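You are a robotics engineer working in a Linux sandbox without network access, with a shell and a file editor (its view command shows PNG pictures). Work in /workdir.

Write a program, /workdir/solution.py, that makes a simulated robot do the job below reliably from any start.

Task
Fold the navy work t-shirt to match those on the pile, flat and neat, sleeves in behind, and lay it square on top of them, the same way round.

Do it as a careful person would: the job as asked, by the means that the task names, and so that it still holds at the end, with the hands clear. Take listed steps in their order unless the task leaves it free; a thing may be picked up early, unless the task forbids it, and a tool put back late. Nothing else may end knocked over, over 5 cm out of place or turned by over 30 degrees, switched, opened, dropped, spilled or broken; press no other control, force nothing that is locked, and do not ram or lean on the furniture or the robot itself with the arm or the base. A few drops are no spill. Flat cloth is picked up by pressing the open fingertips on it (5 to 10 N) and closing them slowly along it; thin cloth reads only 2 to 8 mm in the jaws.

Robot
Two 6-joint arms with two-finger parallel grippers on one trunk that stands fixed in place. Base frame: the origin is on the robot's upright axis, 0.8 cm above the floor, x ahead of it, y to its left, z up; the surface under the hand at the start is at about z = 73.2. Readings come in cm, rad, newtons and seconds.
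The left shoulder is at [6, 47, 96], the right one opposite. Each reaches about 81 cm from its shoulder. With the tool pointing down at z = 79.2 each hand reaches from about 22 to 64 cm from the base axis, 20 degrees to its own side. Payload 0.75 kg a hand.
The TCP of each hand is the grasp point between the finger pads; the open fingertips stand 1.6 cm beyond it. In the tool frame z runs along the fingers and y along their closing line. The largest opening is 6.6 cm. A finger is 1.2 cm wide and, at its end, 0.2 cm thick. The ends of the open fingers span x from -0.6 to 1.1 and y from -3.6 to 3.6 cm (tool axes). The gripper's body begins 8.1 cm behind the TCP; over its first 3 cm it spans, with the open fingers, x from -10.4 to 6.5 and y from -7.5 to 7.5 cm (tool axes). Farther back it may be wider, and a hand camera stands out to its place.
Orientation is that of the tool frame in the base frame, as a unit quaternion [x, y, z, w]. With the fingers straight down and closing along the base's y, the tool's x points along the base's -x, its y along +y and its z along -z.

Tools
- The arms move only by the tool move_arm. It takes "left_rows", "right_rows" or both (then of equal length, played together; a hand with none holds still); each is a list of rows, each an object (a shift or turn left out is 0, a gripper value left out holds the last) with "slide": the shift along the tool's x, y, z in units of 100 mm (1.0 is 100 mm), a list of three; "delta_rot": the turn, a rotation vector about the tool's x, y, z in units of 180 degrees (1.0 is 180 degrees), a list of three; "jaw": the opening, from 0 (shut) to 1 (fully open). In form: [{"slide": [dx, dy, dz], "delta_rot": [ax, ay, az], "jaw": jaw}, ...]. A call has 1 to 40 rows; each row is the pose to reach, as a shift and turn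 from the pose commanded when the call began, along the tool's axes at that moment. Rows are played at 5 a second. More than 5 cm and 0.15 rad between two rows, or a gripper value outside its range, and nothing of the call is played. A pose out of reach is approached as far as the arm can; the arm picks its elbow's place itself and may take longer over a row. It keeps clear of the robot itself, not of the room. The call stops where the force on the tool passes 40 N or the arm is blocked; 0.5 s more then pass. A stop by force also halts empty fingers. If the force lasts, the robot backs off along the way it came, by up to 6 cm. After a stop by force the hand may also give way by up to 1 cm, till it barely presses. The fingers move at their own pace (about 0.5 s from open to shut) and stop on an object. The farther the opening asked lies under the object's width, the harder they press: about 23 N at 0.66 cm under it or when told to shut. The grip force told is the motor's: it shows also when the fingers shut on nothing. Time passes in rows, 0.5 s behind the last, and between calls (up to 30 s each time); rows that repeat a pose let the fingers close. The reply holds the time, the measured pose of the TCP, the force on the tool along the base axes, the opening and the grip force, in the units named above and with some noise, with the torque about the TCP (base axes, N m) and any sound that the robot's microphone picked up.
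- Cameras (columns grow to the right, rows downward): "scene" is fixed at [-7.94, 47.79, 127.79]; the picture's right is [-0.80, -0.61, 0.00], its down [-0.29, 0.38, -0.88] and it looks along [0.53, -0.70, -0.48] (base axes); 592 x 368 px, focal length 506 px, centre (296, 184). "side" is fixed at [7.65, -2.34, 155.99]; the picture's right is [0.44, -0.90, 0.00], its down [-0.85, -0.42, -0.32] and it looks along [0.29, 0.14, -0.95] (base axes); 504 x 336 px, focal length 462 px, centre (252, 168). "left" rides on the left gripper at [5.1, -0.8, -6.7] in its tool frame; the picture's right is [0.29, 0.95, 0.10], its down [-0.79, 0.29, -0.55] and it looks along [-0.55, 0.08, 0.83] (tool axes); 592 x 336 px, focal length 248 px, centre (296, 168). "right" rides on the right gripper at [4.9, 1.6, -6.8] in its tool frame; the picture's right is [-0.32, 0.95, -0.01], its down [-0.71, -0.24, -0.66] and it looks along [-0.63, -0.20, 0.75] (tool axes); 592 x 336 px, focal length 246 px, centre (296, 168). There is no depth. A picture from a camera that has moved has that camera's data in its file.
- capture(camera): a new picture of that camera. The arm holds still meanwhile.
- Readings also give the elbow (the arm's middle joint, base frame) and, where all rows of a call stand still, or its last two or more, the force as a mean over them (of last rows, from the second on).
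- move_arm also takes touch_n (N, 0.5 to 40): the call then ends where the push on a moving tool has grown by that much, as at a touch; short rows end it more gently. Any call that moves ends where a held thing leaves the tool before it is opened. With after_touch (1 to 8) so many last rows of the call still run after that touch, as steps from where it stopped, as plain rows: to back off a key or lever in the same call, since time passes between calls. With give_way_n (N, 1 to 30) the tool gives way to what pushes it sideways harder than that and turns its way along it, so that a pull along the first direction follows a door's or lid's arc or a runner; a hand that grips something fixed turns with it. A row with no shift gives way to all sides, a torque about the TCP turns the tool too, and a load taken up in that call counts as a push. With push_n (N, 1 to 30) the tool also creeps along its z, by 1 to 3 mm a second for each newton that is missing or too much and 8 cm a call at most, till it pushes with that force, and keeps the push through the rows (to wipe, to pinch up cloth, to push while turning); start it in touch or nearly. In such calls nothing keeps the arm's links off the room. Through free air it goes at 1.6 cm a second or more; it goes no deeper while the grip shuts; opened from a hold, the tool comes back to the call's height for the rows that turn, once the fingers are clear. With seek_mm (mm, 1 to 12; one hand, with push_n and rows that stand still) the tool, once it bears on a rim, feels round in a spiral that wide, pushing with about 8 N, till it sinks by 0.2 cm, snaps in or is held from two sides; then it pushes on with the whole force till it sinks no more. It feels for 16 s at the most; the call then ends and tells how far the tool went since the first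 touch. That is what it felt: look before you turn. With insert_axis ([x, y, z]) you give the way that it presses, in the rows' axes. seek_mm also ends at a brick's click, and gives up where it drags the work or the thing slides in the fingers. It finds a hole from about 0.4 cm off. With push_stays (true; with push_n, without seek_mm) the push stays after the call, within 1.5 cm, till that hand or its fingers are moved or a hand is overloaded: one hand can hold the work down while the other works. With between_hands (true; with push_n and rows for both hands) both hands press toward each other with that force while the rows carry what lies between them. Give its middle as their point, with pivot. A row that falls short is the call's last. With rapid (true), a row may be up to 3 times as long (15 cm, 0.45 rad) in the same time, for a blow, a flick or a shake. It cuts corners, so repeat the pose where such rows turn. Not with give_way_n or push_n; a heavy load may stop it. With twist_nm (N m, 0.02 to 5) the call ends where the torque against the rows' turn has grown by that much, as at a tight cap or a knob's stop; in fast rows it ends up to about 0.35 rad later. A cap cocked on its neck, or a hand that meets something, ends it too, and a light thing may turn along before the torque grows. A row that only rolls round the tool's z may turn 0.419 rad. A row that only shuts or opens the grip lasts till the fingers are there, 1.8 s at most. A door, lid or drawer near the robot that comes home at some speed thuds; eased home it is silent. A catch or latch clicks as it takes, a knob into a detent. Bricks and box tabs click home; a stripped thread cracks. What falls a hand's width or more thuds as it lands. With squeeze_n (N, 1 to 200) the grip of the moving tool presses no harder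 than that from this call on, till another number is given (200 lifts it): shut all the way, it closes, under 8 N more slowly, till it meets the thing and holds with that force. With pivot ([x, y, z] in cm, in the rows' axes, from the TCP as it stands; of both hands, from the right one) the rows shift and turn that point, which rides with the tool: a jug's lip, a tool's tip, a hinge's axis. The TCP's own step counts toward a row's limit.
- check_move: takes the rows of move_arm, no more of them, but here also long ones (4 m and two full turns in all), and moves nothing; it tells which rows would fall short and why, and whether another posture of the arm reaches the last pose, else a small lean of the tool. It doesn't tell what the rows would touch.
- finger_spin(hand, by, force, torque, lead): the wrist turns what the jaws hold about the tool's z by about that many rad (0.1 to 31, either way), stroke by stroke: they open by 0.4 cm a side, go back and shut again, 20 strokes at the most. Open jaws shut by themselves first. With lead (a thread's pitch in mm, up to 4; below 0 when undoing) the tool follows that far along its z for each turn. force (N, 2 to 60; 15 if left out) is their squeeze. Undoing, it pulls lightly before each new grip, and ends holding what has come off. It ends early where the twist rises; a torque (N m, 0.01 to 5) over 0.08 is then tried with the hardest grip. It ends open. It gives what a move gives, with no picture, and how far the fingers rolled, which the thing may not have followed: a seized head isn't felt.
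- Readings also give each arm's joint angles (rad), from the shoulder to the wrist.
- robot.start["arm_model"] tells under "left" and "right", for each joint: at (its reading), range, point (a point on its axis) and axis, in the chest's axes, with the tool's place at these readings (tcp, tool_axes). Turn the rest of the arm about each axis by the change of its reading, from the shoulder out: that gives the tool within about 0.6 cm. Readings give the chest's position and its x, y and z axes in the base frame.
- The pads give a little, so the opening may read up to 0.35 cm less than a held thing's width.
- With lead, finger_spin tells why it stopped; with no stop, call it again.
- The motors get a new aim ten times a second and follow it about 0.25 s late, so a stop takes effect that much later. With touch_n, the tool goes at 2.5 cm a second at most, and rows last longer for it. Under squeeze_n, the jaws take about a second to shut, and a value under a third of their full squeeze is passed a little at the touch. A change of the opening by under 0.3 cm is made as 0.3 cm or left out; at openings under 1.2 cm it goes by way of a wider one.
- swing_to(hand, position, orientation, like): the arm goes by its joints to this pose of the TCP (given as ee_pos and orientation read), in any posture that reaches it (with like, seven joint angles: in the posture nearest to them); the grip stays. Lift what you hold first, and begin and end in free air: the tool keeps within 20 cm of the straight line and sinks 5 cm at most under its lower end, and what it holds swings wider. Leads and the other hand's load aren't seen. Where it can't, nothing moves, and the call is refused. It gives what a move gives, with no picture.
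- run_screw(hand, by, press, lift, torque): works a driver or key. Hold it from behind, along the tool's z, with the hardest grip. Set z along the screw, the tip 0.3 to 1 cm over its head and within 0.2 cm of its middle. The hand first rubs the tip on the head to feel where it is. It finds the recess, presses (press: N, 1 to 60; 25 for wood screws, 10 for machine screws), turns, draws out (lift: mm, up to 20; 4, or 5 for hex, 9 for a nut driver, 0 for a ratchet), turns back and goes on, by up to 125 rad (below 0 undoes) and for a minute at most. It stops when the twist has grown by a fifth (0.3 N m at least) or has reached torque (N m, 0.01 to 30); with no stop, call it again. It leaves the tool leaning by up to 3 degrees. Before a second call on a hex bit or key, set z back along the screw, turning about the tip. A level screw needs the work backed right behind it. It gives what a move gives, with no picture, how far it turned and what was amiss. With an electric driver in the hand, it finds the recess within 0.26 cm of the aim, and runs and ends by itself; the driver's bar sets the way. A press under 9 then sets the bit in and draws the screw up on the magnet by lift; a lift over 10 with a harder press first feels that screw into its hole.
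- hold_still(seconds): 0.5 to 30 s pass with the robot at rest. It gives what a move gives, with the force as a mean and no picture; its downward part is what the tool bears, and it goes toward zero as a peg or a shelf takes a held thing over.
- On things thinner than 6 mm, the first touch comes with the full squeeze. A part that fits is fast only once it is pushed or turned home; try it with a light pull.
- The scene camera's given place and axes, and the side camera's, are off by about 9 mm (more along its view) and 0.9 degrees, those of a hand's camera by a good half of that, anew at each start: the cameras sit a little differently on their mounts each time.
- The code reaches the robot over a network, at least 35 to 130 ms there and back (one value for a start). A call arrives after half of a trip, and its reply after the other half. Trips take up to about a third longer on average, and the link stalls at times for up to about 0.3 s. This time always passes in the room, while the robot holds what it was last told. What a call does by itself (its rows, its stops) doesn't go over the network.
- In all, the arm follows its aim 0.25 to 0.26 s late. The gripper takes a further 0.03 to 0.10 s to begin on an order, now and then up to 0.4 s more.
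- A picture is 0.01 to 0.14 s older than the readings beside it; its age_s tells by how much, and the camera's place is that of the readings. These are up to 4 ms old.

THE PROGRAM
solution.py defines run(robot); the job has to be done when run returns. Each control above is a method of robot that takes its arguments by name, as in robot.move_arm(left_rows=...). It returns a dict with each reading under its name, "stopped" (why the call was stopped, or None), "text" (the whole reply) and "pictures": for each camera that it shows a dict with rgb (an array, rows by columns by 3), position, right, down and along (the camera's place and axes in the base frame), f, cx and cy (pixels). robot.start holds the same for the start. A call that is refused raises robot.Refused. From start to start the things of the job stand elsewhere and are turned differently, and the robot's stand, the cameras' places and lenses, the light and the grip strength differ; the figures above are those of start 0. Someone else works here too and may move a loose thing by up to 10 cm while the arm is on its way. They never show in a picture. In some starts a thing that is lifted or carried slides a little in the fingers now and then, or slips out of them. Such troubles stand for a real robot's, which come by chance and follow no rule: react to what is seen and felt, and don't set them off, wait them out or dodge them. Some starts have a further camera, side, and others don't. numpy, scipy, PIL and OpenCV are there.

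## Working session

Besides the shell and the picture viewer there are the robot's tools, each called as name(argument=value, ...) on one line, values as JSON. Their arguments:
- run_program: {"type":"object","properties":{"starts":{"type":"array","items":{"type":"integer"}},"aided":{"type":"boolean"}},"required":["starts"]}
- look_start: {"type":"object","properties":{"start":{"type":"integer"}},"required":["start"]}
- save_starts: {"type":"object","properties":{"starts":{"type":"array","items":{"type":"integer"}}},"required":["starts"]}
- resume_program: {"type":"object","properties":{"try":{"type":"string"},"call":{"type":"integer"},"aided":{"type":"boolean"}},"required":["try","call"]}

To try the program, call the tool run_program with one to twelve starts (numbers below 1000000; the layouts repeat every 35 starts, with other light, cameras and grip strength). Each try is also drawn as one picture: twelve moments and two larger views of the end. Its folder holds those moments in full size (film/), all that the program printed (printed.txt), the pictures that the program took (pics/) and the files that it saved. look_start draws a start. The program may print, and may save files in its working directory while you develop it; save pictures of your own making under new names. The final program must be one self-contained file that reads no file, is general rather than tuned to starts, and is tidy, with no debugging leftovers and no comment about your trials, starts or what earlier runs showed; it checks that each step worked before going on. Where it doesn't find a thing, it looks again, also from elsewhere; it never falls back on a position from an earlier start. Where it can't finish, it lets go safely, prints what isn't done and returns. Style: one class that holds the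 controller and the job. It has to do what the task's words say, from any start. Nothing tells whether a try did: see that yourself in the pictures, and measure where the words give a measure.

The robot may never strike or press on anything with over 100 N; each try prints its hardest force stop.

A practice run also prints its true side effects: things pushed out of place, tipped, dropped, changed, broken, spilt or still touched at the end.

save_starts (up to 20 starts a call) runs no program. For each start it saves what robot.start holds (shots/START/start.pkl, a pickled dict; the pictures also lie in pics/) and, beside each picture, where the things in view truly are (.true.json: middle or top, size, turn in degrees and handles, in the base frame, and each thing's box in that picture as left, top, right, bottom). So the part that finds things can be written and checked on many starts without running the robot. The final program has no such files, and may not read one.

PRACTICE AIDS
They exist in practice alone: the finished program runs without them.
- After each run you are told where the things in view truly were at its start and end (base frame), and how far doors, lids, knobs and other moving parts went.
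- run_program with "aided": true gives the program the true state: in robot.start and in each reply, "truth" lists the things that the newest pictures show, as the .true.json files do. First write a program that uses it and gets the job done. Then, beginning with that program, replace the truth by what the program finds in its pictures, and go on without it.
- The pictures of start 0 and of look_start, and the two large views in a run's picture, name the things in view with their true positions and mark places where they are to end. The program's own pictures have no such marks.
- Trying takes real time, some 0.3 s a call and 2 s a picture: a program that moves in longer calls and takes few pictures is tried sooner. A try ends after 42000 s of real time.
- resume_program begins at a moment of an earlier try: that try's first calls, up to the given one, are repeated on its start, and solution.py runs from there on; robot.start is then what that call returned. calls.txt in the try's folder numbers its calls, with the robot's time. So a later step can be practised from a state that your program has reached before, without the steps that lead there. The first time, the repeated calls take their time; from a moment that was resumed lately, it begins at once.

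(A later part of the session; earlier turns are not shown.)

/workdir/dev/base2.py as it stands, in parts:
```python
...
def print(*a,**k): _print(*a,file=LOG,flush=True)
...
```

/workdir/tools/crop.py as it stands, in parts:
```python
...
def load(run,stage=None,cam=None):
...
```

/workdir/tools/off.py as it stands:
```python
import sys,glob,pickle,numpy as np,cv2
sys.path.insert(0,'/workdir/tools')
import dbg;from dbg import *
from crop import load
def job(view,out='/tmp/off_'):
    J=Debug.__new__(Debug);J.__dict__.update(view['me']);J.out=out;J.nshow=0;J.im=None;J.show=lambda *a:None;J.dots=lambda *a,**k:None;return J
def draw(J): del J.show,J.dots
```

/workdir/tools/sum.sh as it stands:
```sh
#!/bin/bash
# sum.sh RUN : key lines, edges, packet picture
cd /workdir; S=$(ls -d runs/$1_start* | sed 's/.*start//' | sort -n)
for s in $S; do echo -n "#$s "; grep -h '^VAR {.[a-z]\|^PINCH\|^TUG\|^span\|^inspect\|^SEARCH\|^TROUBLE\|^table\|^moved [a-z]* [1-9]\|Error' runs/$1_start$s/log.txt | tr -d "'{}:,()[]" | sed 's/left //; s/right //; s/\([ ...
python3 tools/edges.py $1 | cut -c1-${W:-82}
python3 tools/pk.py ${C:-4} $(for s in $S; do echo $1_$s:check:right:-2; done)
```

run_program(starts=[434,435,436,437,438,440,441,442,443,445,446,447], aided=true)

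```text
start 434: the program ran to its end; ended at 235 s after 154 calls; force stops 0; side effects: none; picture: runs/069_start434/film.png
truly, at the start (base frame, cm): navy work t-shirt middle [43.5, 10.1, 74.8], its own corners (two of the hem, then the upper outer ends) [[25.8, 1.6, 73.2], [35.4, 29.7, 73.5], [58.9, 28.9, 73.5], [38.5, -8.3, 75.5]], the middle of its top edge [57.1, 8.4, 73.9], 32% lying open
truly, at the end (base frame, cm): navy work t-shirt middle [49.7, -36.3, 78.1], its own corners (two of the hem, then the upper outer ends) [[62.5, -32.5, 77.8], [62.0, -39.0, 77.1], [56.3, -32.8, 79.0], [59.0, -40.3, 77.2]], the middle of its top edge [67.7, -35.3, 77.2], 29% lying open; folded work t-shirt middle [49.9, -36.1, 76.0], turned -83.0 degrees; folded work t-shirt middle [51.1, -36.4, 74.0], turned -85.0 degrees

start 435: the program ran to its end; ended at 252 s after 165 calls; force stops 0; side effects: none; picture: runs/069_start435/film.png
truly, at the start (base frame, cm): navy work t-shirt middle [44.0, 1.8, 76.1], its own corners (two of the hem, then the upper outer ends) [[30.9, -12.8, 74.6], [29.1, 16.8, 74.8], [51.2, 25.0, 74.8], [46.3, -17.1, 76.8]], the middle of its top edge [57.3, 5.4, 75.2], 32% lying open; folded work t-shirt middle [52.2, -41.1, 77.3], turned -93.0 degrees; folded work t-shirt middle [52.7, -42.3, 75.3], turned -95.0 degrees
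truly, at the end (base frame, cm): navy work t-shirt middle [50.6, -43.1, 79.5], its own corners (two of the hem, then the upper outer ends) [[61.4, -42.8, 78.9], [62.7, -48.8, 78.5], [56.9, -41.9, 80.4], [59.5, -49.5, 78.4]], the middle of its top edge [69.1, -45.0, 78.5], 29% lying open; folded work t-shirt middle [51.5, -42.7, 77.3], turned -94.0 degrees; folded work t-shirt middle [52.8, -44.3, 75.3], turned -93.0 degrees

start 436: the program ran to its end; ended at 246 s after 163 calls; force stops 0; side effects: none; picture: runs/069_start436/film.png
truly, at the start (base frame, cm): navy work t-shirt middle [41.8, 6.7, 76.7], its own corners (two of the hem, then the upper outer ends) [[31.0, -9.8, 75.1], [24.8, 19.2, 75.4], [45.4, 30.7, 75.4], [46.9, -11.7, 77.4]], the middle of its top edge [54.3, 12.2, 75.8], 32% lying open; folded work t-shirt middle [40.6, -34.7, 77.9], turned -85.0 degrees; folded work t-shirt middle [41.1, -34.8, 75.8], turned -87.0 degrees
truly, at the end (base frame, cm): navy work t-shirt middle [38.0, -35.0, 80.1], its own corners (two of the hem, then the upper outer ends) [[48.6, -32.7, 79.2], [52.2, -39.1, 79.9], [47.0, -33.6, 79.6], [45.4, -38.5, 78.9]], the middle of its top edge [56.6, -31.9, 79.0], 29% lying open; folded work t-shirt middle [39.9, -33.4, 77.9], turned -82.0 degrees; folded work t-shirt middle [40.3, -33.5, 75.8], turned -85.0 degrees; punch comb middle [47.3, 72.1, 78.5], turned -91.0 degrees

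start 437: the program ran to its end; ended at 244 s after 158 calls; force stops 0; side effects: none; picture: runs/069_start437/film.png
truly, at the start (base frame, cm): navy work t-shirt middle [47.4, 21.2, 76.4], its own corners (two of the hem, then the upper outer ends) [[34.6, 6.3, 74.9], [32.1, 35.9, 75.1], [54.0, 44.6, 75.2], [50.1, 2.3, 77.1]], the middle of its top edge [60.5, 25.1, 75.5], 32% lying open; folded work t-shirt middle [53.8, -30.8, 77.6], turned -87.0 degrees; folded work t-shirt middle [54.5, -32.0, 75.6], turned -90.0 degrees
truly, at the end (base frame, cm): navy work t-shirt middle [52.5, -33.0, 79.8], its own corners (two of the hem, then the upper outer ends) [[61.8, -32.1, 79.6], [63.5, -36.9, 79.7], [61.7, -30.1, 80.1], [59.0, -37.6, 78.8]], the middle of its top edge [71.7, -32.1, 79.2], 30% lying open; folded work t-shirt middle [53.7, -32.7, 77.6], turned -86.0 degrees; folded work t-shirt middle [55.1, -33.8, 75.6], turned -89.0 degrees

start 438: the program ran to its end; ended at 250 s after 164 calls; force stops 0; side effects: none; picture: runs/069_start438/film.png
truly, at the start (base frame, cm): navy work t-shirt middle [40.7, 5.9, 75.5], its own corners (two of the hem, then the upper outer ends) [[26.6, -7.8, 73.9], [26.7, 21.9, 74.2], [49.3, 28.6, 74.2], [41.7, -13.1, 76.2]], the middle of its top edge [54.1, 8.6, 74.6], 32% lying open; folded work t-shirt middle [47.9, -45.5, 76.7], turned -89.0 degrees; folded work t-shirt middle [48.4, -46.0, 74.7], turned -92.0 degrees
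truly, at the end (base frame, cm): navy work t-shirt middle [45.4, -43.6, 78.8], its own corners (two of the hem, then the upper outer ends) [[56.3, -40.0, 79.0], [56.7, -46.2, 78.2], [52.7, -38.9, 79.2], [52.2, -48.2, 77.8]], the middle of its top edge [64.9, -43.9, 77.9], 30% lying open; folded work t-shirt middle [47.1, -43.8, 76.7], turned -92.0 degrees; folded work t-shirt middle [48.4, -44.4, 74.7], turned -92.0 degrees

start 440: the program ran to its end; ended at 226 s after 151 calls; force stops 0; side effects: none; picture: runs/069_start440/film.png
truly, at the start (base frame, cm): navy work t-shirt middle [48.2, 4.4, 74.8], its own corners (two of the hem, then the upper outer ends) [[35.4, -10.5, 73.3], [32.9, 19.0, 73.5], [54.8, 27.7, 73.5], [50.9, -14.5, 75.5]], the middle of its top edge [61.3, 8.2, 73.9], 32% lying open
truly, at the end (base frame, cm): navy work t-shirt middle [56.5, -35.8, 78.2], its own corners (two of the hem, then the upper outer ends) [[67.5, -37.3, 77.5], [65.5, -44.9, 78.2], [64.7, -37.8, 79.0], [64.2, -43.2, 77.1]], the middle of its top edge [73.3, -41.9, 77.2], 29% lying open; folded work t-shirt middle [56.8, -36.1, 76.0], turned -108.0 degrees; folded work t-shirt middle [57.4, -36.4, 74.0], turned -109.0 degrees

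start 441: the program ran to its end; ended at 266 s after 161 calls; force stops 0; side effects: none; picture: runs/069_start441/film.png
truly, at the start (base frame, cm): navy work t-shirt middle [36.2, -8.9, 75.2], its own corners (two of the hem, then the upper outer ends) [[23.5, -23.9, 73.6], [20.9, 5.7, 73.9], [42.7, 14.5, 73.9], [39.0, -27.8, 75.9]], the middle of its top edge [49.3, -5.0, 74.3], 32% lying open; folded work t-shirt middle [50.0, -52.6, 76.4], turned -96.0 degrees
truly, at the end (base frame, cm): navy work t-shirt middle [48.5, -54.6, 78.7], its own corners (two of the hem, then the upper outer ends) [[59.5, -55.0, 78.3], [58.2, -59.5, 79.1], [56.4, -55.2, 79.7], [57.2, -60.0, 77.8]], the middle of its top edge [66.8, -58.1, 77.5], 28% lying open; folded work t-shirt middle [49.0, -54.4, 76.4], turned -98.0 degrees; punch comb middle [49.0, 58.1, 77.0], turned -91.0 degrees; folded work t-shirt middle [49.9, -55.6, 74.4], turned -99.0 degrees; punch comb middle [49.1, 62.9, 77.1], turned -91.0 degrees; punch comb middle [49.2, 67.7, 77.1], turned -91.0 degrees; punch comb middle [49.2, 72.5, 77.2], turned -91.0 degrees

start 442: the program ran to its end; ended at 256 s after 162 calls; force stops 0; side effects: none; picture: runs/069_start442/film.png
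truly, at the start (base frame, cm): navy work t-shirt middle [41.8, 15.9, 74.9], its own corners (two of the hem, then the upper outer ends) [[32.9, -1.6, 73.3], [23.5, 26.5, 73.6], [42.7, 40.2, 73.6], [48.9, -1.8, 75.6]], the middle of its top edge [53.7, 22.8, 74.0], 32% lying open; folded work t-shirt middle [47.2, -30.8, 76.1], turned -94.0 degrees; folded work t-shirt middle [47.6, -32.0, 74.1], turned -96.0 degrees
truly, at the end (base frame, cm): navy work t-shirt middle [44.0, -30.9, 78.3], its own corners (two of the hem, then the upper outer ends) [[54.8, -28.0, 78.6], [56.4, -34.5, 77.5], [53.0, -28.0, 78.7], [49.7, -37.1, 77.2]], the middle of its top edge [62.7, -29.7, 77.3], 29% lying open; folded work t-shirt middle [46.7, -30.5, 76.1], turned -90.0 degrees; folded work t-shirt middle [47.9, -31.9, 74.1], turned -93.0 degrees

start 443: the program ran to its end; ended at 265 s after 164 calls; force stops 0; side effects: none; picture: runs/069_start443/film.png
truly, at the start (base frame, cm): navy work t-shirt middle [44.5, -7.0, 75.6], its own corners (two of the hem, then the upper outer ends) [[29.7, -19.9, 74.0], [31.4, 9.7, 74.3], [54.3, 15.2, 74.3], [44.5, -26.0, 76.3]], the middle of its top edge [58.1, -5.0, 74.7], 32% lying open; folded work t-shirt middle [46.6, -46.5, 76.8], turned -108.0 degrees; folded work t-shirt middle [46.7, -47.2, 74.7], turned -111.0 degrees
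truly, at the end (base frame, cm): navy work t-shirt middle [44.3, -44.6, 78.9], its own corners (two of the hem, then the upper outer ends) [[55.7, -44.2, 78.3], [52.7, -48.5, 78.7], [51.5, -42.3, 79.4], [50.0, -50.8, 78.0]], the middle of its top edge [62.5, -52.9, 77.9], 31% lying open; folded work t-shirt middle [45.6, -47.2, 76.8], turned -110.0 degrees; folded work t-shirt middle [46.6, -48.3, 74.7], turned -111.0 degrees

start 445: the program ran to its end; ended at 259 s after 166 calls; force stops 0; side effects: none; picture: runs/069_start445/film.png
truly, at the start (base frame, cm): navy work t-shirt middle [41.9, 9.7, 75.2], its own corners (two of the hem, then the upper outer ends) [[30.7, -6.5, 73.7], [25.1, 22.6, 73.9], [46.0, 33.6, 73.9], [46.5, -8.8, 75.9]], the middle of its top edge [54.6, 14.9, 74.3], 31% lying open
truly, at the end (base frame, cm): navy work t-shirt middle [45.3, -34.4, 78.6], its own corners (two of the hem, then the upper outer ends) [[55.2, -29.2, 77.9], [60.0, -37.1, 77.8], [55.1, -32.4, 78.8], [52.9, -38.8, 77.5]], the middle of its top edge [62.9, -30.7, 77.6], 28% lying open; folded work t-shirt middle [47.1, -33.4, 76.4], turned -78.0 degrees; folded work t-shirt middle [48.3, -33.9, 74.4], turned -83.0 degrees

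start 446: the program ran to its end; ended at 277 s after 176 calls; force stops 0; side effects: none; picture: runs/069_start446/film.png
truly, at the start (base frame, cm): navy work t-shirt middle [38.3, 3.0, 75.5], its own corners (two of the hem, then the upper outer ends) [[27.3, -13.3, 73.9], [21.4, 15.8, 74.2], [42.1, 27.0, 74.2], [43.2, -15.4, 76.2]], the middle of its top edge [50.9, 8.4, 74.6], 32% lying open; folded work t-shirt middle [41.8, -41.3, 76.7], turned -89.0 degrees; folded work t-shirt middle [42.4, -42.1, 74.6], turned -92.0 degrees
truly, at the end (base frame, cm): navy work t-shirt middle [40.2, -39.6, 78.8], its own corners (two of the hem, then the upper outer ends) [[51.2, -37.9, 78.1], [52.7, -45.7, 78.7], [48.7, -37.6, 79.9], [48.0, -44.1, 77.8]], the middle of its top edge [58.5, -39.0, 77.8], 29% lying open; folded work t-shirt middle [41.8, -39.9, 76.7], turned -87.0 degrees; folded work t-shirt middle [42.0, -40.5, 74.6], turned -89.0 degrees

start 447: the program ran to its end; ended at 242 s after 161 calls; force stops 0; side effects: none; picture: runs/069_start447/film.png
truly, at the start (base frame, cm): navy work t-shirt middle [48.2, 3.9, 76.0], its own corners (two of the hem, then the upper outer ends) [[34.8, -10.5, 74.4], [33.6, 19.2, 74.7], [55.8, 26.9, 74.7], [50.1, -15.1, 76.7]], the middle of its top edge [61.5, 7.2, 75.1], 32% lying open
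truly, at the end (base frame, cm): navy work t-shirt middle [57.0, -43.0, 79.3], its own corners (two of the hem, then the upper outer ends) [[67.0, -41.8, 78.7], [68.5, -50.1, 78.3], [64.3, -42.4, 79.9], [63.2, -48.9, 78.5]], the middle of its top edge [75.8, -46.0, 78.4], 30% lying open; folded work t-shirt middle [58.8, -43.1, 77.2], turned -99.0 degrees; folded work t-shirt middle [59.5, -44.7, 75.2], turned -101.0 degrees
```

```bash
cd /workdir; W=110 tools/sum.sh 069; python3 tools/tru.py 069
```

```text
#434 edge 17.8 ;spr 0 0.19/24 0.15/24;hal 0 0.32/25 0.34/24;len 27.63 axis 17.01;sid 0 0.57/24;sid 0 0.4/25;bey 1.5;
#435 edge 20.47;spr 0 0.2/18 0.17/21;hal 0 0.35/19 0.38/18;len 27.32 axis 15.48;sid 0 0.6/17;sid 0 0.4/21;bey 0.7;
#436 edge 17.53;spr 0 0.23/27 0.17/27;hal 0 0.36/26 0.36/27;len 28.96 axis 13.29;sid 0 0.59/26;sid 0 0.33/27;bey 0.4;
#437 edge 23.68;spr 0 0.21/32 0.19/32;hal 0 0.34/33 0.32/32;len 29.01 axis 13.38;sid 0 0.48/32;sid 0 0.48/32;bey 0.8;
#438 edge 19.33;spr 0 0.18/32 0.22/33;hal 0 0.34/33 0.24/32;hal 1 0.42/33;len 28.81 axis 25.36;sid 0 0.5/33;sid 0 0.43/32;bey 1.7;
#440 edge 24.75;spr 0 0.19/26 0.19/27;hal 0 0.34/27 0.27/27;len 29.59 axis 14.04;sid 0 0.61/21;sid 0 0.42/27;bey 1.7;
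#441 edge 16.85;spr 0 0.21/27 0.17/27;hal 0 0.42/26 0.35/27;len 30.79 axis 19.08;sid 0 0.56/27;sid 0 0.38/27;bey 0.8;
#442 edge 20.87;spr 0 0.17/31 0.2/31;hal 0 0.36/31 0.33/31;len 27.78 axis 17.05;sid 0 0.53/19;sid 0 0.53/31;bey 1.0;
#443 edge 24.65;spr 0 0.22/32 0.22/33;hal 0 0.36/33 0.32/32;len 30.45 axis 19.68;sid 0 0.47/32;sid 0 0.32/33;bey 1.7;
#445 edge 18.1 ;spr 0 0.18/32 0.18/32;hal 0 0.36/32 0.34/33;len 29.63 axis 16.47;sid 0 0.65/25;sid 0 0.44/32;bey 1.0;
#446 edge 17.87;spr 0 0.24/25 0.24/26;hal 0 0.31/26 0.43/15;len 28.77 axis 18.65;sid 0 0.55/26;sid 0 0.36/26;bey 2.6;TUG 12.0 1.9;bey 1.4;
#447 edge 25.87;spr 0 0.18/32 0.18/32;hal 0 0.37/33 0.41/33;len 28.95 axis 15.18;sid 0 0.59/29;sid 0 0.37/32;bey 1.2;
      left(col mid fold)  right(col mid fold) bottom(l r) tips(l r) print x y a | believed pile - true
 434  13.5  13.6  13.6 -14.6 -14.1 -13.9 -17.1 -17.4  18.2  17.4   1.6   0.2  -1.4  -0.7  -0.7   0.3 
 435  13.7  13.1  12.4 -14.1 -14.2 -14.5 -18.5 -17.8  17.4  16.7   1.3   0.5  -4.1  -0.9  -0.4   1.4 
 436  11.9  12.5  12.9 -16.1 -15.5 -14.9 -18.8 -18.1  17.9  17.2  -0.1  -1.8  -3.1  -0.7  -1.6  -2.0 
 437  13.1  13.3  13.0 -14.8 -14.4 -14.2 -19.2 -18.4  17.8  17.0   1.5  -0.4  -2.0  -0.8  -0.8  -0.4 
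 438  15.1  15.4  14.6 -13.4 -13.4 -13.9 -19.1 -17.9  18.3  18.3   1.0   0.8  -1.2  -0.3  -0.0   0.3 
 440  15.5  15.0  14.9 -13.8 -13.5 -13.2 -17.1 -17.4  19.2  18.2   3.2   1.4  -6.1   0.1   0.1  -0.6 
 441  13.8  13.9  13.5 -13.7 -13.7 -13.5 -17.5 -18.7  18.1  17.3   2.5   1.5  -7.2  -0.6  -0.1   0.6 
 442  13.8  13.8  13.0 -14.5 -14.2 -14.3 -19.0 -17.6  16.4  16.9  -0.8   0.6   4.0  -0.7  -0.3   0.2 
 443  15.5  16.2  16.6 -14.1 -13.9 -13.9 -19.2 -19.3  19.1  18.4   2.0   2.9  -5.9  -0.6   1.0  -0.2 
 445  13.9  13.8  14.4 -14.6 -13.9 -13.5 -17.9 -18.3  17.4  16.3   0.6   0.3  -0.3  -0.4  -0.3  -1.7 
 446  14.3  15.0  15.3 -14.5 -13.8 -13.2 -17.3 -18.1  19.1  18.2   1.3   0.9  -7.0  -0.3  -0.1  -1.8 
 447  14.5  14.3  13.7 -13.9 -14.3 -14.9 -19.4 -18.5  18.7  17.8   0.4   1.1  -2.4  -0.5  -0.3  -0.1 
mean  13.9  13.8  13.7 -14.3 -14.0 -13.9 -18.6 -18.1  18.2  17.3   1.3   0.7  -2.7  -0.6  -0.3  -0.2
 std   1.0   1.0   1.2   0.7   0.5   0.6   0.9   0.5   0.8   0.7   1.0   1.1   3.1   0.3   0.6   1.0
 434  17.1  14.0 -15.8  13.2 -17.2 -12.3  14.8 -14.5  17.8  -1.4  -0.2  -0.2   4.5  12.9   2.0  11.7  -4.4
 435  16.4  14.6 -17.9  10.9 -16.9 -13.5  14.9 -15.1  17.7  -1.1  -0.9  -0.5   4.6   9.9   0.6  11.6  -5.3
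 436  14.8  11.2 -18.2  12.5 -17.1 -14.7  13.8 -16.1  16.7  -0.8  -2.1  -1.3   4.9   8.7  -0.5  11.4  -7.4
 437  17.3  13.7 -18.1  12.0 -17.4 -12.8  15.6 -14.6  18.0  -0.7  -1.2  -0.2   4.8   8.1   0.0   9.5  -4.9
 438  15.7  14.6 -18.4  12.8 -17.3 -14.4  16.2 -14.2  17.8   0.5  -1.7   0.1   4.4   9.1   4.1   9.7  -2.1
 440  16.8  15.6 -17.3  11.7 -15.8 -14.0  14.4 -14.2  17.5  -0.4  -0.4   0.2   5.3  10.5   2.2  11.0  -5.7
 441  18.6  13.2 -16.3  11.6 -17.8 -12.5  14.6 -14.0  18.1  -1.2  -0.5  -0.3   5.1  10.5   0.9   9.8  -3.8
 442  14.0  13.8 -18.5  11.9 -17.0 -14.5  14.1 -13.7  16.0   0.8  -2.7  -0.4   5.0   8.1   2.5   9.7  -4.0
 443  15.6  16.2 -17.9  15.2 -18.2 -11.6  15.2 -12.8  17.8   0.4  -2.1   2.0   5.3   8.5   6.3   7.1   1.2
 445  14.8  13.9 -17.3  12.7 -17.7 -13.6  12.9 -16.0  16.0  -0.6  -2.0  -0.6   5.8   8.8   2.4  11.8  -6.3
 446  16.1  13.9 -17.6  13.0 -18.2 -11.0  14.6 -14.8  16.7   0.0  -1.6   0.4   4.5   9.5   1.5  10.6  -6.4
 447  15.5  14.9 -19.1  11.4 -17.8 -13.7  14.7 -14.5  17.2  -0.2  -1.8  -0.2   4.8   7.9   2.6  10.7  -5.4
      topL        botL        botR        topR        neck        centre      top   hemR        hemL
 med  15.9  14.0 -17.9  12.2 -17.4 -13.6  14.7 -14.5  17.6  -0.5  -1.6  -0.2   4.9   8.9   2.1  10.6  -5.1
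 std   1.2   1.2   0.9   1.1   0.6   1.1   0.8   0.9   0.7   0.7   0.8   0.8   0.4   1.4   1.8   1.3   2.2
```

View /workdir/view/a.png

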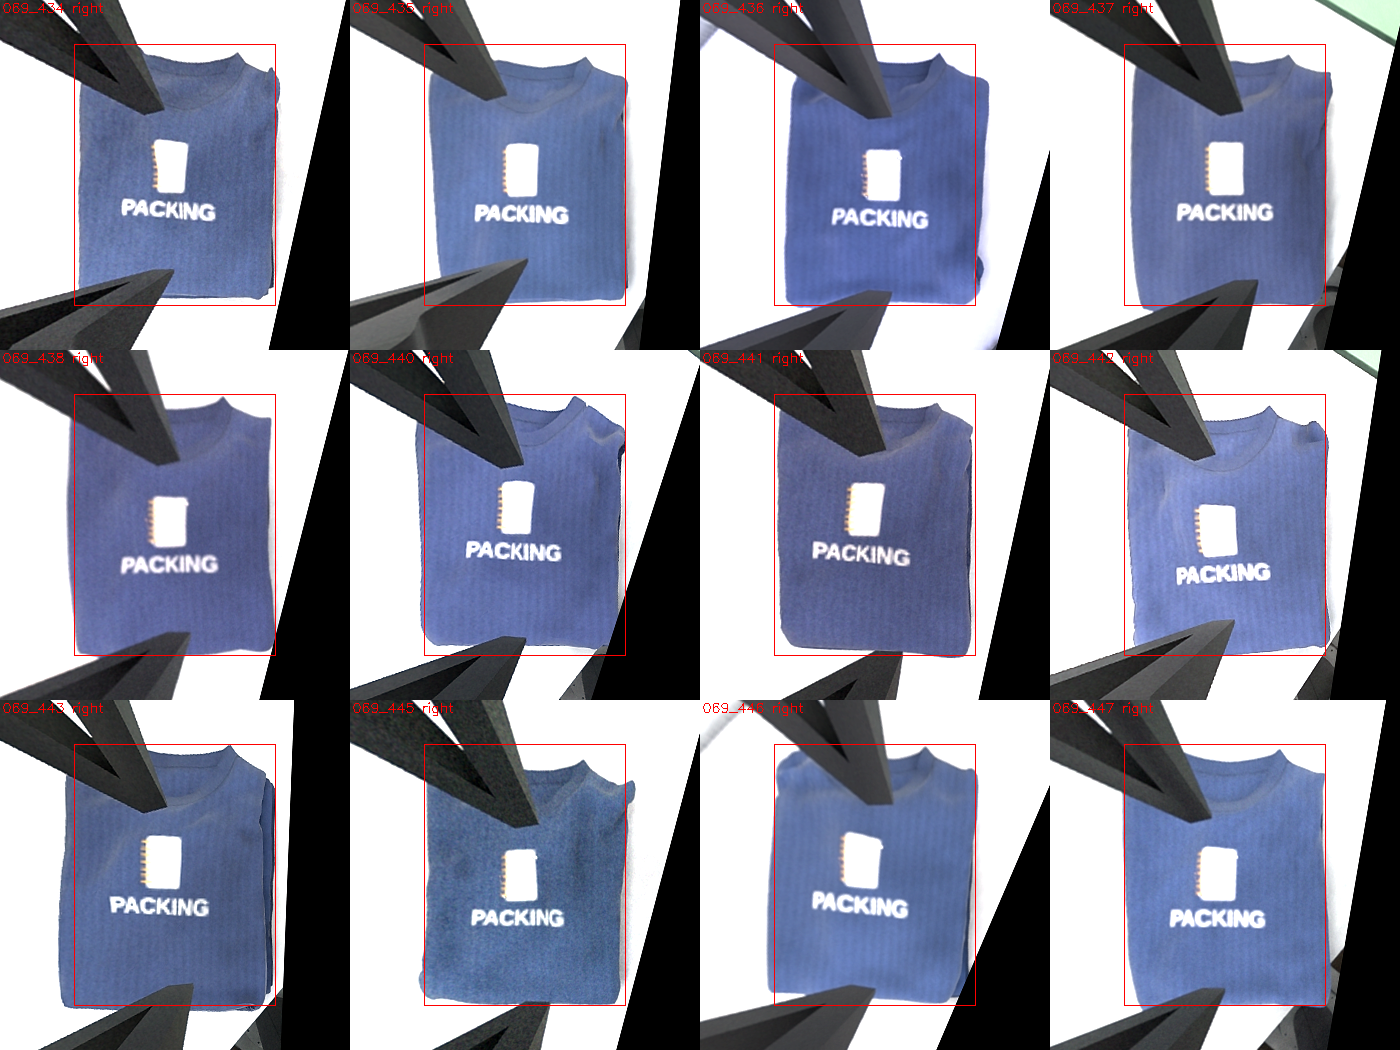

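```bash
cd /workdir; for r in 058 061 062 066 069; do echo $r; python3 tools/edges.py $r | tail -2 | cut -c1-90; grep -h '^span' runs/${r}_*/log.txt | awk '{s+=$2;n++} END{print "len",s/n}'; done; grep LEAD runs/069_*/log.txt | cut -c1-50; cat tools/edges.py
```

```text
058
mean  14.0  13.6  13.6 -14.1 -14.1 -14.0 -17.1 -17.2  18.5  18.2   0.3   1.1  -3.4  -0.3  
 std   0.9   0.7   1.0   0.5   0.5   0.6   1.1   0.6   0.8   1.0   1.5   1.1   5.0   0.3  
len 27.3458
061
mean  14.3  14.0  14.0 -14.2 -14.1 -14.2 -18.1 -17.5  17.7  17.9   0.5   0.4  -2.0  -0.5  
 std   0.4   0.6   0.7   0.5   0.2   0.5   1.1   0.5   1.1   0.9   0.6   0.5   1.7   0.4  
len 27.754
062
mean  13.8  13.9  13.7 -14.5 -14.2 -14.0 -18.2 -17.7  18.0  17.5   0.7   0.7  -1.0  -0.4  
 std   0.9   0.7   0.6   0.6   0.3   0.4   1.3   0.5   1.1   1.0   1.3   0.9   3.4   0.4  
len 27.7032
066
mean  14.2  14.2  13.9 -14.1 -14.0 -13.9 -18.6 -17.9  18.3  17.8   1.0   0.6  -0.9  -0.5  
 std   0.7   0.8   1.1   0.5   0.5   0.7   1.1   0.6   0.9   0.6   1.3   1.3   3.4   0.2  
len 28.1367
069
mean  13.9  13.8  13.7 -14.3 -14.0 -13.9 -18.6 -18.1  18.2  17.3   1.3   0.7  -2.7  -0.6  
 std   1.0   1.0   1.2   0.7   0.5   0.6   0.9   0.5   0.8   0.7   1.0   1.1   3.1   0.3  
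len 28.3014
runs/069_start434/log.txt:LEAD 0.6860314754060036
runs/069_start435/log.txt:LEAD -0.4312278442746649
runs/069_start436/log.txt:LEAD 0.02591942239717493
runs/069_start437/log.txt:LEAD 0.7907759596460406
runs/069_start438/log.txt:LEAD 0.1508329931000355
runs/069_start440/log.txt:LEAD -0.0026642056935354
runs/069_start441/log.txt:LEAD -0.1979427266740090
runs/069_start442/log.txt:LEAD 0.692999295588453
runs/069_start443/log.txt:LEAD -0.6129952623403967
runs/069_start445/log.txt:LEAD 0.5424443994288135
runs/069_start446/log.txt:LEAD 0.6618822878862755
runs/069_start447/log.txt:LEAD -0.3686970010499859
# edges.py RUN [stage]: packet edges in the true pile frame (box is +-18.6, +-14.3), from the hand camera
import sys,glob,re,os
sys.path.insert(0,'/workdir/tools')
from off import *
np.set_printoptions(precision=1,suppress=True,sign=' ',linewidth=200)
def edges(J,V,c,yaw,h):
    cloth,bare,marks=J.chart(V,h);line=J.outline(cloth);line=line[sample(cv2.dilate(np.uint8(bare),disk(1.0)),line)>0];p=local(line,c,yaw)
    def med(m,k): return np.median(p[m,k]) if m.sum()>2 else np.nan
    x,y=p.T;o=[med((abs(x-a)<3)&(y*s>8)&(y*s<20),1) for s in (1,-1) for a in (10,0,-11)]+[med((abs(y-a)<3)&(x<-10),0) for a in (9,-9)]+[x[(abs(y-a)<5)&(x<25)].max(initial=0) or np.nan for a in (7,-7)]
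    m,a,f=J.match([(marks,J.print)],c,yaw,0.7)
    return np.r_[o,local(m,c,yaw),a-yaw]
rows=[];print('      left(col mid fold)  right(col mid fold) bottom(l r) tips(l r) print x y a | believed pile - true')
for d in sorted(glob.glob(f'/workdir/runs/{sys.argv[1]}_start*'),key=lambda d:int(d.split('start')[1])):
    st=sys.argv[2] if len(sys.argv)>2 else 'check'
    V=load(d.split('/')[-1],st,['right'])
    V=V[:2] if os.environ.get('FIRST') else V[-(2 if st[:5]=='check' else 1):]
    if not V: continue
    J=job(V[0]);p=V[-1]['things']['fold'];c=np.array(p['centre'][:2]);yaw=p['yaw']+90
    e=np.r_[edges(J,V,c,yaw,p['centre'][2]+(0.3 if st=='fetch' else 2.2)-J.table),local(J.pile[0],c,yaw),J.pile[1]-yaw];rows.append(e)
    print(d.split('start')[1].rjust(4),' '.join('%5.1f'%x for x in e),re.sub(r"[{}' ]",'',open(d+'/log.txt').readline()[4:-1]))
print('mean',' '.join('%5.1f'%x for x in np.nanmedian(rows,0)));print(' std',' '.join('%5.1f'%x for x in np.nanstd(rows,0)))
```

```bash
cd /workdir; for r in 066 069; do for f in runs/${r}_*/log.txt; do grep '^truth c' $f | tail -1 | sed 's/corners=[^ ]* //g; s/neck=[^ ]* //' | cut -c1-220; done; done; python3 -c "
import json;d=json.load(open('shots/422/pics/000_scene.true.json')) if __import__('os').path.exists('shots/422/pics/000_scene.true.json') else None
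print([t for t in (d if isinstance(d,list) else d.get('things',d)) if 'shirt' in t['name']] if d else None)"; ls shots/422 shots/422/pics
```

```text
truth centre=[46.5,-30.0,79.9] top_z=82.5 own_lies_open=0.28 pile [46.7, -30.1, 77.7] -2.0 low 47.9 -31.7 75.7 -5.0
truth centre=[44.0,-44.9,78.7] top_z=81.3 own_lies_open=0.29 pile [45.8, -46.9, 76.6] -20.0 low 46.4 -47.7 74.5 -22.0
truth centre=[57.9,-43.2,79.1] top_z=81.5 own_lies_open=0.29 pile [58.7, -43.3, 77.0] -7.0 low 59.3 -44.8 75.0 -9.0
truth centre=[51.4,-54.2,79.2] top_z=81.6 own_lies_open=0.29 pile [51.5, -52.6, 76.9] 20.0 low 52.5 -53.8 74.8 20.0
truth centre=[45.2,-39.2,79.7] top_z=82.2 own_lies_open=0.28 pile [45.8, -38.0, 77.5] 8.0 low 46.9 -38.6 75.5 6.0
truth centre=[44.4,-40.3,78.7] top_z=81.1 own_lies_open=0.28 pile [45.5, -41.6, 76.6] -14.0 low 46.3 -42.8 74.5 -16.0
truth centre=[40.5,-31.7,78.2] top_z=80.4 own_lies_open=0.29 pile [43.2, -32.1, 76.1] 0.0 low 43.7 -33.2 74.1 -2.0
truth centre=[52.4,-49.0,79.9] top_z=82.9 own_lies_open=0.27 pile [54.3, -48.6, 77.5] 16.0 low 55.2 -49.1 75.4 15.0
truth centre=[47.4,-32.6,79.0] top_z=81.1 own_lies_open=0.28 pile [48.9, -32.2, 76.8] 13.0 low 49.2 -32.5 74.8 11.0
truth centre=[52.2,-30.7,79.1] top_z=81.2 own_lies_open=0.27 pile [53.9, -31.7, 76.9] 1.0 low 54.6 -32.8 74.8 -1.0
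truth centre=[46.1,-38.8,79.2] top_z=82.4 own_lies_open=0.29 pile [47.2, -38.5, 77.0] -1.0 low 48.3 -40.0 75.0 -2.0
truth centre=[60.0,-39.8,78.1] top_z=80.7 own_lies_open=0.29 pile [60.2, -40.0, 76.0] 8.0 low 60.4 -40.6 74.0 6.0
truth centre=[49.7,-36.3,78.1] top_z=80.5 own_lies_open=0.29 pile [49.9, -36.1, 76.0] 7.0 low 51.1 -36.4 74.0 5.0
truth centre=[50.6,-43.1,79.5] top_z=81.9 own_lies_open=0.29 pile [51.5, -42.7, 77.3] -4.0 low 52.8 -44.3 75.3 -3.0
truth centre=[38.0,-35.0,80.1] top_z=82.8 own_lies_open=0.29 pile [39.9, -33.4, 77.9] 8.0 low 40.3 -33.5 75.8 5.0
truth centre=[52.5,-33.0,79.8] top_z=82.4 own_lies_open=0.3 pile [53.7, -32.7, 77.6] 4.0 low 55.1 -33.8 75.6 1.0
truth centre=[45.4,-43.6,78.8] top_z=81.1 own_lies_open=0.3 pile [47.1, -43.8, 76.7] -2.0 low 48.4 -44.4 74.7 -2.0
truth centre=[56.5,-35.8,78.2] top_z=81.3 own_lies_open=0.29 pile [56.8, -36.1, 76.0] -18.0 low 57.4 -36.4 74.0 -19.0
truth centre=[48.5,-54.6,78.7] top_z=81.5 own_lies_open=0.28 pile [49.0, -54.4, 76.4] -8.0 low 49.9 -55.6 74.4 -9.0
truth centre=[44.0,-30.9,78.3] top_z=81.1 own_lies_open=0.29 pile [46.7, -30.5, 76.1] 0.0 low 47.9 -31.9 74.1 -3.0
truth centre=[44.3,-44.6,78.9] top_z=82.1 own_lies_open=0.31 pile [45.6, -47.2, 76.8] -20.0 low 46.6 -48.3 74.7 -21.0
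truth centre=[45.3,-34.4,78.6] top_z=82.2 own_lies_open=0.28 pile [47.1, -33.4, 76.4] 12.0 low 48.3 -33.9 74.4 7.0
truth centre=[40.2,-39.6,78.8] top_z=81.2 own_lies_open=0.29 pile [41.8, -39.9, 76.7] 3.0 low 42.0 -40.5 74.6 1.0
truth centre=[57.0,-43.0,79.3] top_z=82.0 own_lies_open=0.3 pile [58.8, -43.1, 77.2] -9.0 low 59.5 -44.7 75.2 -11.0
[{'name': 'navy work t-shirt', 'centre': [41.9, 16.7, 75.0], 'corners': [[51.9, 2.9, 74.4], [50.7, 41.1, 73.4], [29.0, 33.5, 73.7], [34.7, -3.5, 74.1]], 'top_z': 80.0, 'own_corners': [[26.9, 3.9, 73.4], [29.0, 33.5, 73.7], [52.0, 38.8, 73.7], [41.6, -2.4, 75.7]], 'lies_open': 0.32, 'neck': [55.4, 18.5, 74.1], 'box': [161, 211, 423, 368]}]
shots/422:
pics
start.pkl

shots/422/pics:
000_left.json
000_left.png
000_left.true.json
000_right.json
000_right.png
000_right.true.json
000_scene.json
000_scene.png
000_scene.true.json
000_side.json
000_side.png
000_side.true.json
```

```bash
cd /workdir; for s in 436 443; do echo "#$s"; grep '^pile\|^truth\|^===\|^stroke\|^draw\|^inspect' runs/069_start$s/log.txt | sed 's/^truth.* pile/T/' | uniq | cut -c1-150; done
```

```text
#436
=== survey t=0.0 real=0 #0
pile (array([ 39.48, -35.7 ]), np.float64(4.9697442054748535)) [36.15 27.94] [-0.01 -0.17]
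T [40.6, -34.7, 77.9] 5.0 low 41.1 -34.8 75.8 3.0
=== room t=38.0 real=36 #42
draw (array([ 39.48, -35.7 ]), np.float64(4.9697442054748535)) [ 39.48 -42.48]
pile [ 38.68 -42.83] 4.6 fit 1.25
T [40.0, -41.5, 77.9] 7.0 low 40.5 -41.5 75.8 4.0
=== spread t=47.8 real=46 #50
T [40.0, -41.5, 77.9] 7.0 low 40.5 -41.5 75.8 4.0
=== half t=77.4 real=317 #67
T [40.0, -41.5, 77.9] 7.0 low 40.5 -41.5 75.8 4.0
=== sides t=103.5 real=577 #86
T [40.0, -41.5, 77.9] 7.0 low 40.5 -41.5 75.8 4.0
=== fetch t=106.3 real=580 #90
pile [ 38.73 -43.03] 4.6 fit 1.22
T [40.0, -41.5, 77.9] 7.0 low 40.5 -41.5 75.8 4.0
stroke (array([ 38.73, -43.03]), np.float64(4.612875024337506)) (array([ 40.62, -30.52]), np.float64(-26.693562487831247)) [ 33.05 -57.51  94.61  28.2
pile [ 40.57 -30.37] -26.6 fit 1.05
T [42.2, -29.6, 77.9] -24.0 low 41.8 -29.9 75.8 -26.0
stroke (array([ 40.57, -30.37]), np.float64(-26.570348983661884)) (array([ 46.5, -22. ]), np.float64(-54.25)) [ 28.13 -39.77  63.43  31.12 -24.55  35.
pile [ 46.2 -21.7] -51.0 fit 1.00
T [47.9, -21.2, 77.9] -49.0 low 46.6 -21.7 75.8 -50.0
=== sides t=139.1 real=1030 #106
T [47.9, -21.2, 77.9] -49.0 low 46.6 -21.7 75.8 -50.0
=== pat t=186.1 real=1711 #136
=== check t=198.5 real=1858 #138
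inspect beyond 0.4 ends -18.3 16.9 fit 0.72 angle -1.0 [ 0.62 -0.5 ]
T [47.9, -21.2, 77.9] -49.0 low 46.6 -21.7 75.8 -50.0
=== lay t=202.1 real=1873 #144
=== return t=204.8 real=1875 #145
stroke (array([ 46.2, -21.7]), np.float64(-51.041275352740115)) (array([ 48.84, -26.7 ]), np.float64(-31.437418507364875)) [ 31.49 -10.35 -51.04  31.1
pile [ 49.84 -26.7 ] -34.4 fit 1.17
T [51.2, -25.6, 77.9] -32.0 low 50.5 -25.9 75.8 -33.0
stroke (array([ 49.84, -26.7 ]), np.float64(-34.41559080417793)) (array([ 40.68, -36.3 ]), np.float64(3.1697442054748537)) [  55.97  -13.96 -124.42   
pile [ 40.68 -39.8 ] 3.6 fit 1.39
T [41.8, -37.9, 77.9] 3.0 low 42.2 -38.5 75.8 0.0
stroke (array([ 40.68, -39.8 ]), np.float64(3.6402580130696482)) (array([ 39.48, -35.7 ]), np.float64(4.9697442054748535)) [ 45.5  -53.49  93.64  44.6
pile [ 38.88 -35.2 ] 6.4 fit 1.20
T [39.9, -33.4, 77.9] 8.0 low 40.3 -33.5 75.8 5.0
#443
=== survey t=0.0 real=0 #0
pile (array([ 45.93, -45.41]), np.float64(-19.71430206298828)) [35.85 27.62] [-0.05 -1.51]
T [46.5, -46.5, 76.8] -18.0 low 46.7 -47.2 74.7 -21.0
=== room t=46.0 real=45 #47
=== spread t=46.0 real=45 #47
T [46.5, -46.5, 76.8] -18.0 low 46.7 -47.2 74.7 -21.0
=== half t=77.7 real=323 #65
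T [46.5, -46.5, 76.8] -18.0 low 46.7 -47.2 74.7 -21.0
=== sides t=106.3 real=618 #85
T [46.5, -46.5, 76.8] -18.0 low 46.7 -47.2 74.7 -21.0
=== fetch t=109.2 real=621 #89
pile [ 45.93 -45.56] -20.5 fit 1.27
T [46.5, -46.5, 76.8] -18.0 low 46.7 -47.2 74.7 -21.0
stroke (array([ 45.93, -45.56]), np.float64(-20.450362155694865)) (array([ 52.21, -31.78]), np.float64(-44.857626754493204)) [ 38.35 -57.48  69.55  40
pile [ 54.91 -31.63] -42.7 fit 1.02
T [54.8, -32.6, 76.8] -42.0 low 54.1 -32.8 74.7 -43.0
stroke (array([ 54.91, -31.63]), np.float64(-42.677549415997184)) (array([ 47.75, -20.75]), np.float64(-58.0)) [ 65.64 -49.39 137.32  53.4  -40.71 122
pile [ 46.5 -20.1] -56.2 fit 1.03
T [46.0, -21.2, 76.8] -56.0 low 45.6 -22.4 74.7 -56.0
=== sides t=146.7 real=1091 #107
T [46.0, -21.2, 76.8] -56.0 low 45.6 -22.4 74.7 -56.0
=== pat t=200.8 real=1911 #137
=== check t=213.5 real=2051 #139
inspect beyond 1.7 ends -18.5 17.9 fit 0.77 angle -3.6 [2.49 2.01]
T [46.0, -21.2, 76.8] -56.0 low 45.6 -22.4 74.7 -56.0
=== lay t=217.5 real=2060 #145
=== return t=220.3 real=2061 #146
stroke (array([ 46.5, -20.1]), np.float64(-56.21816028336544)) (array([ 52.21, -28.76]), np.float64(-32.490652440120286)) [ 33.89  -6.97 -56.22  35.39
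pile [ 53.31 -29.06] -35.3 fit 0.86
T [52.9, -30.0, 76.8] -33.0 low 53.4 -30.6 74.7 -34.0
stroke (array([ 53.31, -29.06]), np.float64(-35.325363939699784)) (array([ 51.62, -33.24]), np.float64(-29.861492282850758)) [  56.15  -14.15 -125.33 
pile [ 51.32 -33.89] -26.6 fit 1.02
T [51.1, -34.8, 76.8] -25.0 low 52.0 -35.3 74.7 -27.0
stroke (array([ 51.32, -33.89]), np.float64(-26.561548379335523)) (array([ 45.93, -45.41]), np.float64(-19.71430206298828)) [  56.45  -21.01 -116.56  
pile [ 45.48 -46.51] -20.6 fit 1.06
T [45.6, -47.2, 76.8] -20.0 low 46.6 -48.3 74.7 -21.0
```

```bash
cd /workdir; cat src/3_vision.py
```

```text
    # ---------------------------------------------------------------- seeing

    def shoot(self, camera):
        """A picture, with how the robot's errors bear on the pose of its camera."""
        view = dict(self.robot.capture(camera=camera)['pictures'][camera])
        view['position'] = np.array(view['position'], float)
        view['levers'] = np.zeros((6, len(self.errors)))
        view['levers'][:, ERRORS[camera]] = (levers(camera, *self.reading(camera), view['position'])
                                             if camera in HANDS else FIXED_DOUBT)
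        self.keep(view, camera)  #D
        return view

    def look(self, spots, height=40.):
        """Pictures from above. spots: for each hand the place that it is to see."""
        goals = {}
        for h, spot in spots.items():
            way = np.asarray(spot, float) - SHOULDER[h][:2]
            for lean in (15., 10., 5., 0., -6., -12.):
                out = np.linalg.norm(way) + 5 - lean / 6 - height * np.tan(np.radians(24 - lean))
                tip = np.r_[offset(SHOULDER[h], bearing(way), np.clip(out, 26, 46)), self.table + height - 8]
                tip[0] = max(tip[0], 27)
                axes = attitude(bearing(way), lean, bearing(way) + 180)
                if strain(h, tip, axes[None], self.table)[0] == 0:
                    break
            goals[h], self.yaw[h] = [(tip, axes)], bearing(way)
        self.glide(goals, jaw=1, hold=1)
        return [self.shoot(h) for h in spots]

    def search(self, find, *sights):
        """Looks at these spots, then from elsewhere, till find has what it seeks. Gives the views and its result."""
        views = []
        for ahead, out in ((0, 0), (-8, 6), (7, -6)):
            for spots in sights:
                views += self.look({h: np.add(spot, (ahead, out * SIDE[h])) for h, spot in spots.items()})
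            try:
                return views, find(views)
            except Setback as trouble:
                failure = trouble
                log('SEARCH', trouble)  #D
        raise failure

    def flatten(self, view, image, height):
        """Draws an image of a view onto the chart, as if all that it shows lay at that height."""
        change = view['levers'] @ self.errors
        axes = Rotation.from_rotvec(change[:3]).apply([view['right'], view['down'], view['along']])
        lens = np.array([[view['f'], 0, view['cx']], [0, view['f'], view['cy']], [0, 0, 1]])
        plane = np.c_[[CELL, 0, 0], [0, CELL, 0], np.r_[ORIGIN, self.table + height] - view['position'] - change[3:]]
        return cv2.warpPerspective(image, lens @ axes @ plane, CHART, flags=cv2.INTER_LINEAR | cv2.WARP_INVERSE_MAP)

    def colours(self, view, height):
        """Charts of where one view shows navy cloth, and where something light: the table, or the print."""
        rgb = self.flatten(view, cv2.GaussianBlur(np.float32(view['rgb']), (0, 0), 0.7), height)
        some = rgb[::6, ::6].reshape(-1, 3)
        some = some[some.min(1) > 0]
        if len(some) < 50:
            return np.zeros((2, *rgb.shape[:2]), bool)
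        white = np.median(some[some.min(1) >= max(np.percentile(some.min(1), (92, 99.3)) * (1, 0.75))], 0)
        red, green, blue = cv2.split(rgb / white + np.float32(0.03))
        navy = np.uint8((blue > 1.3 * red) & (blue > 1.2 * green))
        navy = cv2.dilate(cv2.morphologyEx(navy, cv2.MORPH_OPEN, disk(CELL)), disk(CELL)) > 0
        return navy, green > 0.6

    def chart(self, views, height=0.4):
        """Charts of the cloth, of the bare table round it and of the light print on it, as the views agree on them."""
        navy, light = np.any([self.colours(view, height) for view in views], 0)
        cloth = cv2.morphologyEx(np.uint8(navy), cv2.MORPH_CLOSE, disk(0.6)) > 0
        cloth = ndimage.binary_fill_holes(cloth & ~light)
        self.show(views, height, cloth, light)  #D
        return cloth, light & ~cloth, light & cloth

    def has_moved(self, views, spots):
        """Whether the hands' cameras now show the cloth round these spots elsewhere than the views did."""
        cloth, bare, _ = self.chart(views)
        for h, (place, _) in spots.items():
            navy, light = self.colours(self.shoot(h), 0.4)
            clash = cv2.erode(np.uint8(cloth & light & ~navy | bare & navy), disk(1.2))
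            near = np.linalg.norm(places(clash) - place, axis=1) < 6
            log('moved', h, near.sum(), 'depth %.1f' % max([0, *sample(CELL * ndimage.distance_transform_edt(cloth & light | bare & navy), place + np.argwhere(disk(6)) * CELL - 6)]))  #D
            if near.any():
                return True
        return False

    def landmarks(self, view):
        """Marks on the cloth that can be found again in other views: chart places, rays as read, descriptions."""
        grey = np.log(self.flatten(view, np.float32(view['rgb']).mean(2), 3) + 12)
        grey = np.uint8(np.clip(128 + 170 * (grey - cv2.GaussianBlur(grey, (0, 0), 12)), 0, 255))
        near = cv2.morphologyEx(np.uint8(self.colours(view, 3)[0]), cv2.MORPH_CLOSE, np.ones((31, 31)))
        sift = cv2.SIFT_create(600, contrastThreshold=0.02)
        marks = {k.pt: cv2.KeyPoint(*k.pt, k.size, 0, k.response, k.octave)
                 for k in sift.detect(grey, cv2.dilate(near, disk(0.4)))}
        if len(marks) < 6:
            return None
        marks, looks = sift.compute(grey, list(marks.values()))
        spots = ORIGIN + CELL * np.array([k.pt for k in marks])
        rays = np.c_[spots, np.full(len(spots), self.table + 3)] - view['position']
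        return spots, rays / np.linalg.norm(rays, axis=1)[:, None], np.sqrt(looks / looks.sum(1)[:, None])

    def calibrate(self, views):
        """Finds the errors of arms and cameras, and a first table height, by making the views' rays meet.

        Tells whether they do.
        """
        found = [(i, marks) for i, marks in enumerate(map(self.landmarks, views)) if marks]
        pairs = []
        for (i, (spots_i, rays_i, looks_i)), (j, (spots_j, rays_j, looks_j)) in itertools.combinations(found, 2):
            unlike = np.sqrt(np.maximum(2 - 2 * looks_i @ looks_j.T, 0))
            unlike[np.linalg.norm(spots_i[:, None] - spots_j, axis=2) > 14] = 9
            match, (best, second) = unlike.argmin(1), np.sort(unlike, 1)[:, :2].T
            good = np.flatnonzero((best < np.minimum(0.78 * second, 0.5)) & (best == unlike.min(0)[match]))
            if len(good) >= 6:
                pairs += [(i, j, rays_i[k], rays_j[match[k]]) for k in good[::max(1, len(good) // 30)]]
        if len(pairs) < 200:
            return False
        i, j, rays_i, rays_j = map(np.array, zip(*pairs))
        effects, cameras = np.array([v['levers'] for v in views]), np.array([v['position'] for v in views])

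        def meet(errors):
            change = effects @ errors
            turns, eyes = Rotation.from_rotvec(change[:, :3]), cameras + change[:, 3:]
            a, b, base = turns[i].apply(rays_i), turns[j].apply(rays_j), eyes[j] - eyes[i]
            normal, off_a, off_b = np.cross(a, b), np.cross(base, a), np.cross(base, b)
            miss = (normal * base).sum(1) / np.sqrt((off_a ** 2 + off_b ** 2).sum(1))
            return miss, eyes[i, 2] + a[:, 2] * (off_b * normal).sum(1) / (normal ** 2).sum(1)

        def costs(errors, scale):
            miss = meet(errors)[0] / scale
            return np.r_[np.sign(miss) * np.sqrt(2 * np.log1p(miss ** 2 / 2)), errors]

        errors = np.zeros_like(self.errors)
        for scale in (0.05, 0.015, 0.004):
            errors = least_squares(costs, errors, args=(scale,), max_nfev=25).x
        miss, z = meet(errors)
        log('calibrated', len(miss), 'inliers %.2f' % np.mean(abs(miss) < 0.008))  #D
        if np.mean(abs(miss) < 0.008) < 0.75:
            return False
        self.errors, self.table = errors, np.percentile(z[abs(miss) < 0.005], 10) - 0.6
        self.aim = {h: self.amend(h, self.sent[h], 1) for h in HANDS}
        return True

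    @staticmethod
    def outline(mask):
        """The border of the largest patch of a chart, counterclockwise, a point each CELL."""
        contours = cv2.findContours(np.uint8(mask), cv2.RETR_EXTERNAL, cv2.CHAIN_APPROX_NONE)[0]
        border = max(contours, key=cv2.contourArea, default=())
        if len(border) < 200:
            raise Setback('the cloth is not in sight')
        line = ORIGIN + CELL * border[::1 if cv2.contourArea(border, True) > 0 else -1, 0]
        line = ndimage.gaussian_filter1d(line, 1, axis=0, mode='wrap')
        run = np.r_[0, np.cumsum(np.linalg.norm(np.diff(line, axis=0), axis=1))]
        return np.transpose([np.interp(np.arange(0, run[-1], CELL), run, c) for c in line.T])

    @staticmethod
    def corners(line, bare, least):
        """The indices at which an outline turns outward by at least that angle, with bare table round it."""
        span = int(1.6 / CELL)
        before, after = line - np.roll(line, span, 0), np.roll(line, -span, 0) - line
        turn = wrap(bearing(after.T) - bearing(before.T))
        peaks = np.flatnonzero((turn > least) & (turn == ndimage.maximum_filter1d(turn, 2 * span, mode='wrap')))
        clear = sample(cv2.dilate(np.uint8(bare), disk(1.4)), line)
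        return [k for k in peaks if clear.take(range(k - span, k + span), mode='wrap').mean() > 0.85]

    @staticmethod
    def patches(cloth):
        """The separate things in a chart of cloth, also where they touch, the largest first."""
        cores, count = ndimage.label(ndimage.distance_transform_edt(cloth) > 9 / CELL)
        nearest = ndimage.distance_transform_edt(cores == 0, return_distances=False, return_indices=True)
        owner = cores[tuple(nearest)] * ndimage.binary_propagation(cores, mask=cloth)
        return sorted((owner == k + 1 for k in range(count)), key=np.sum, reverse=True)
```

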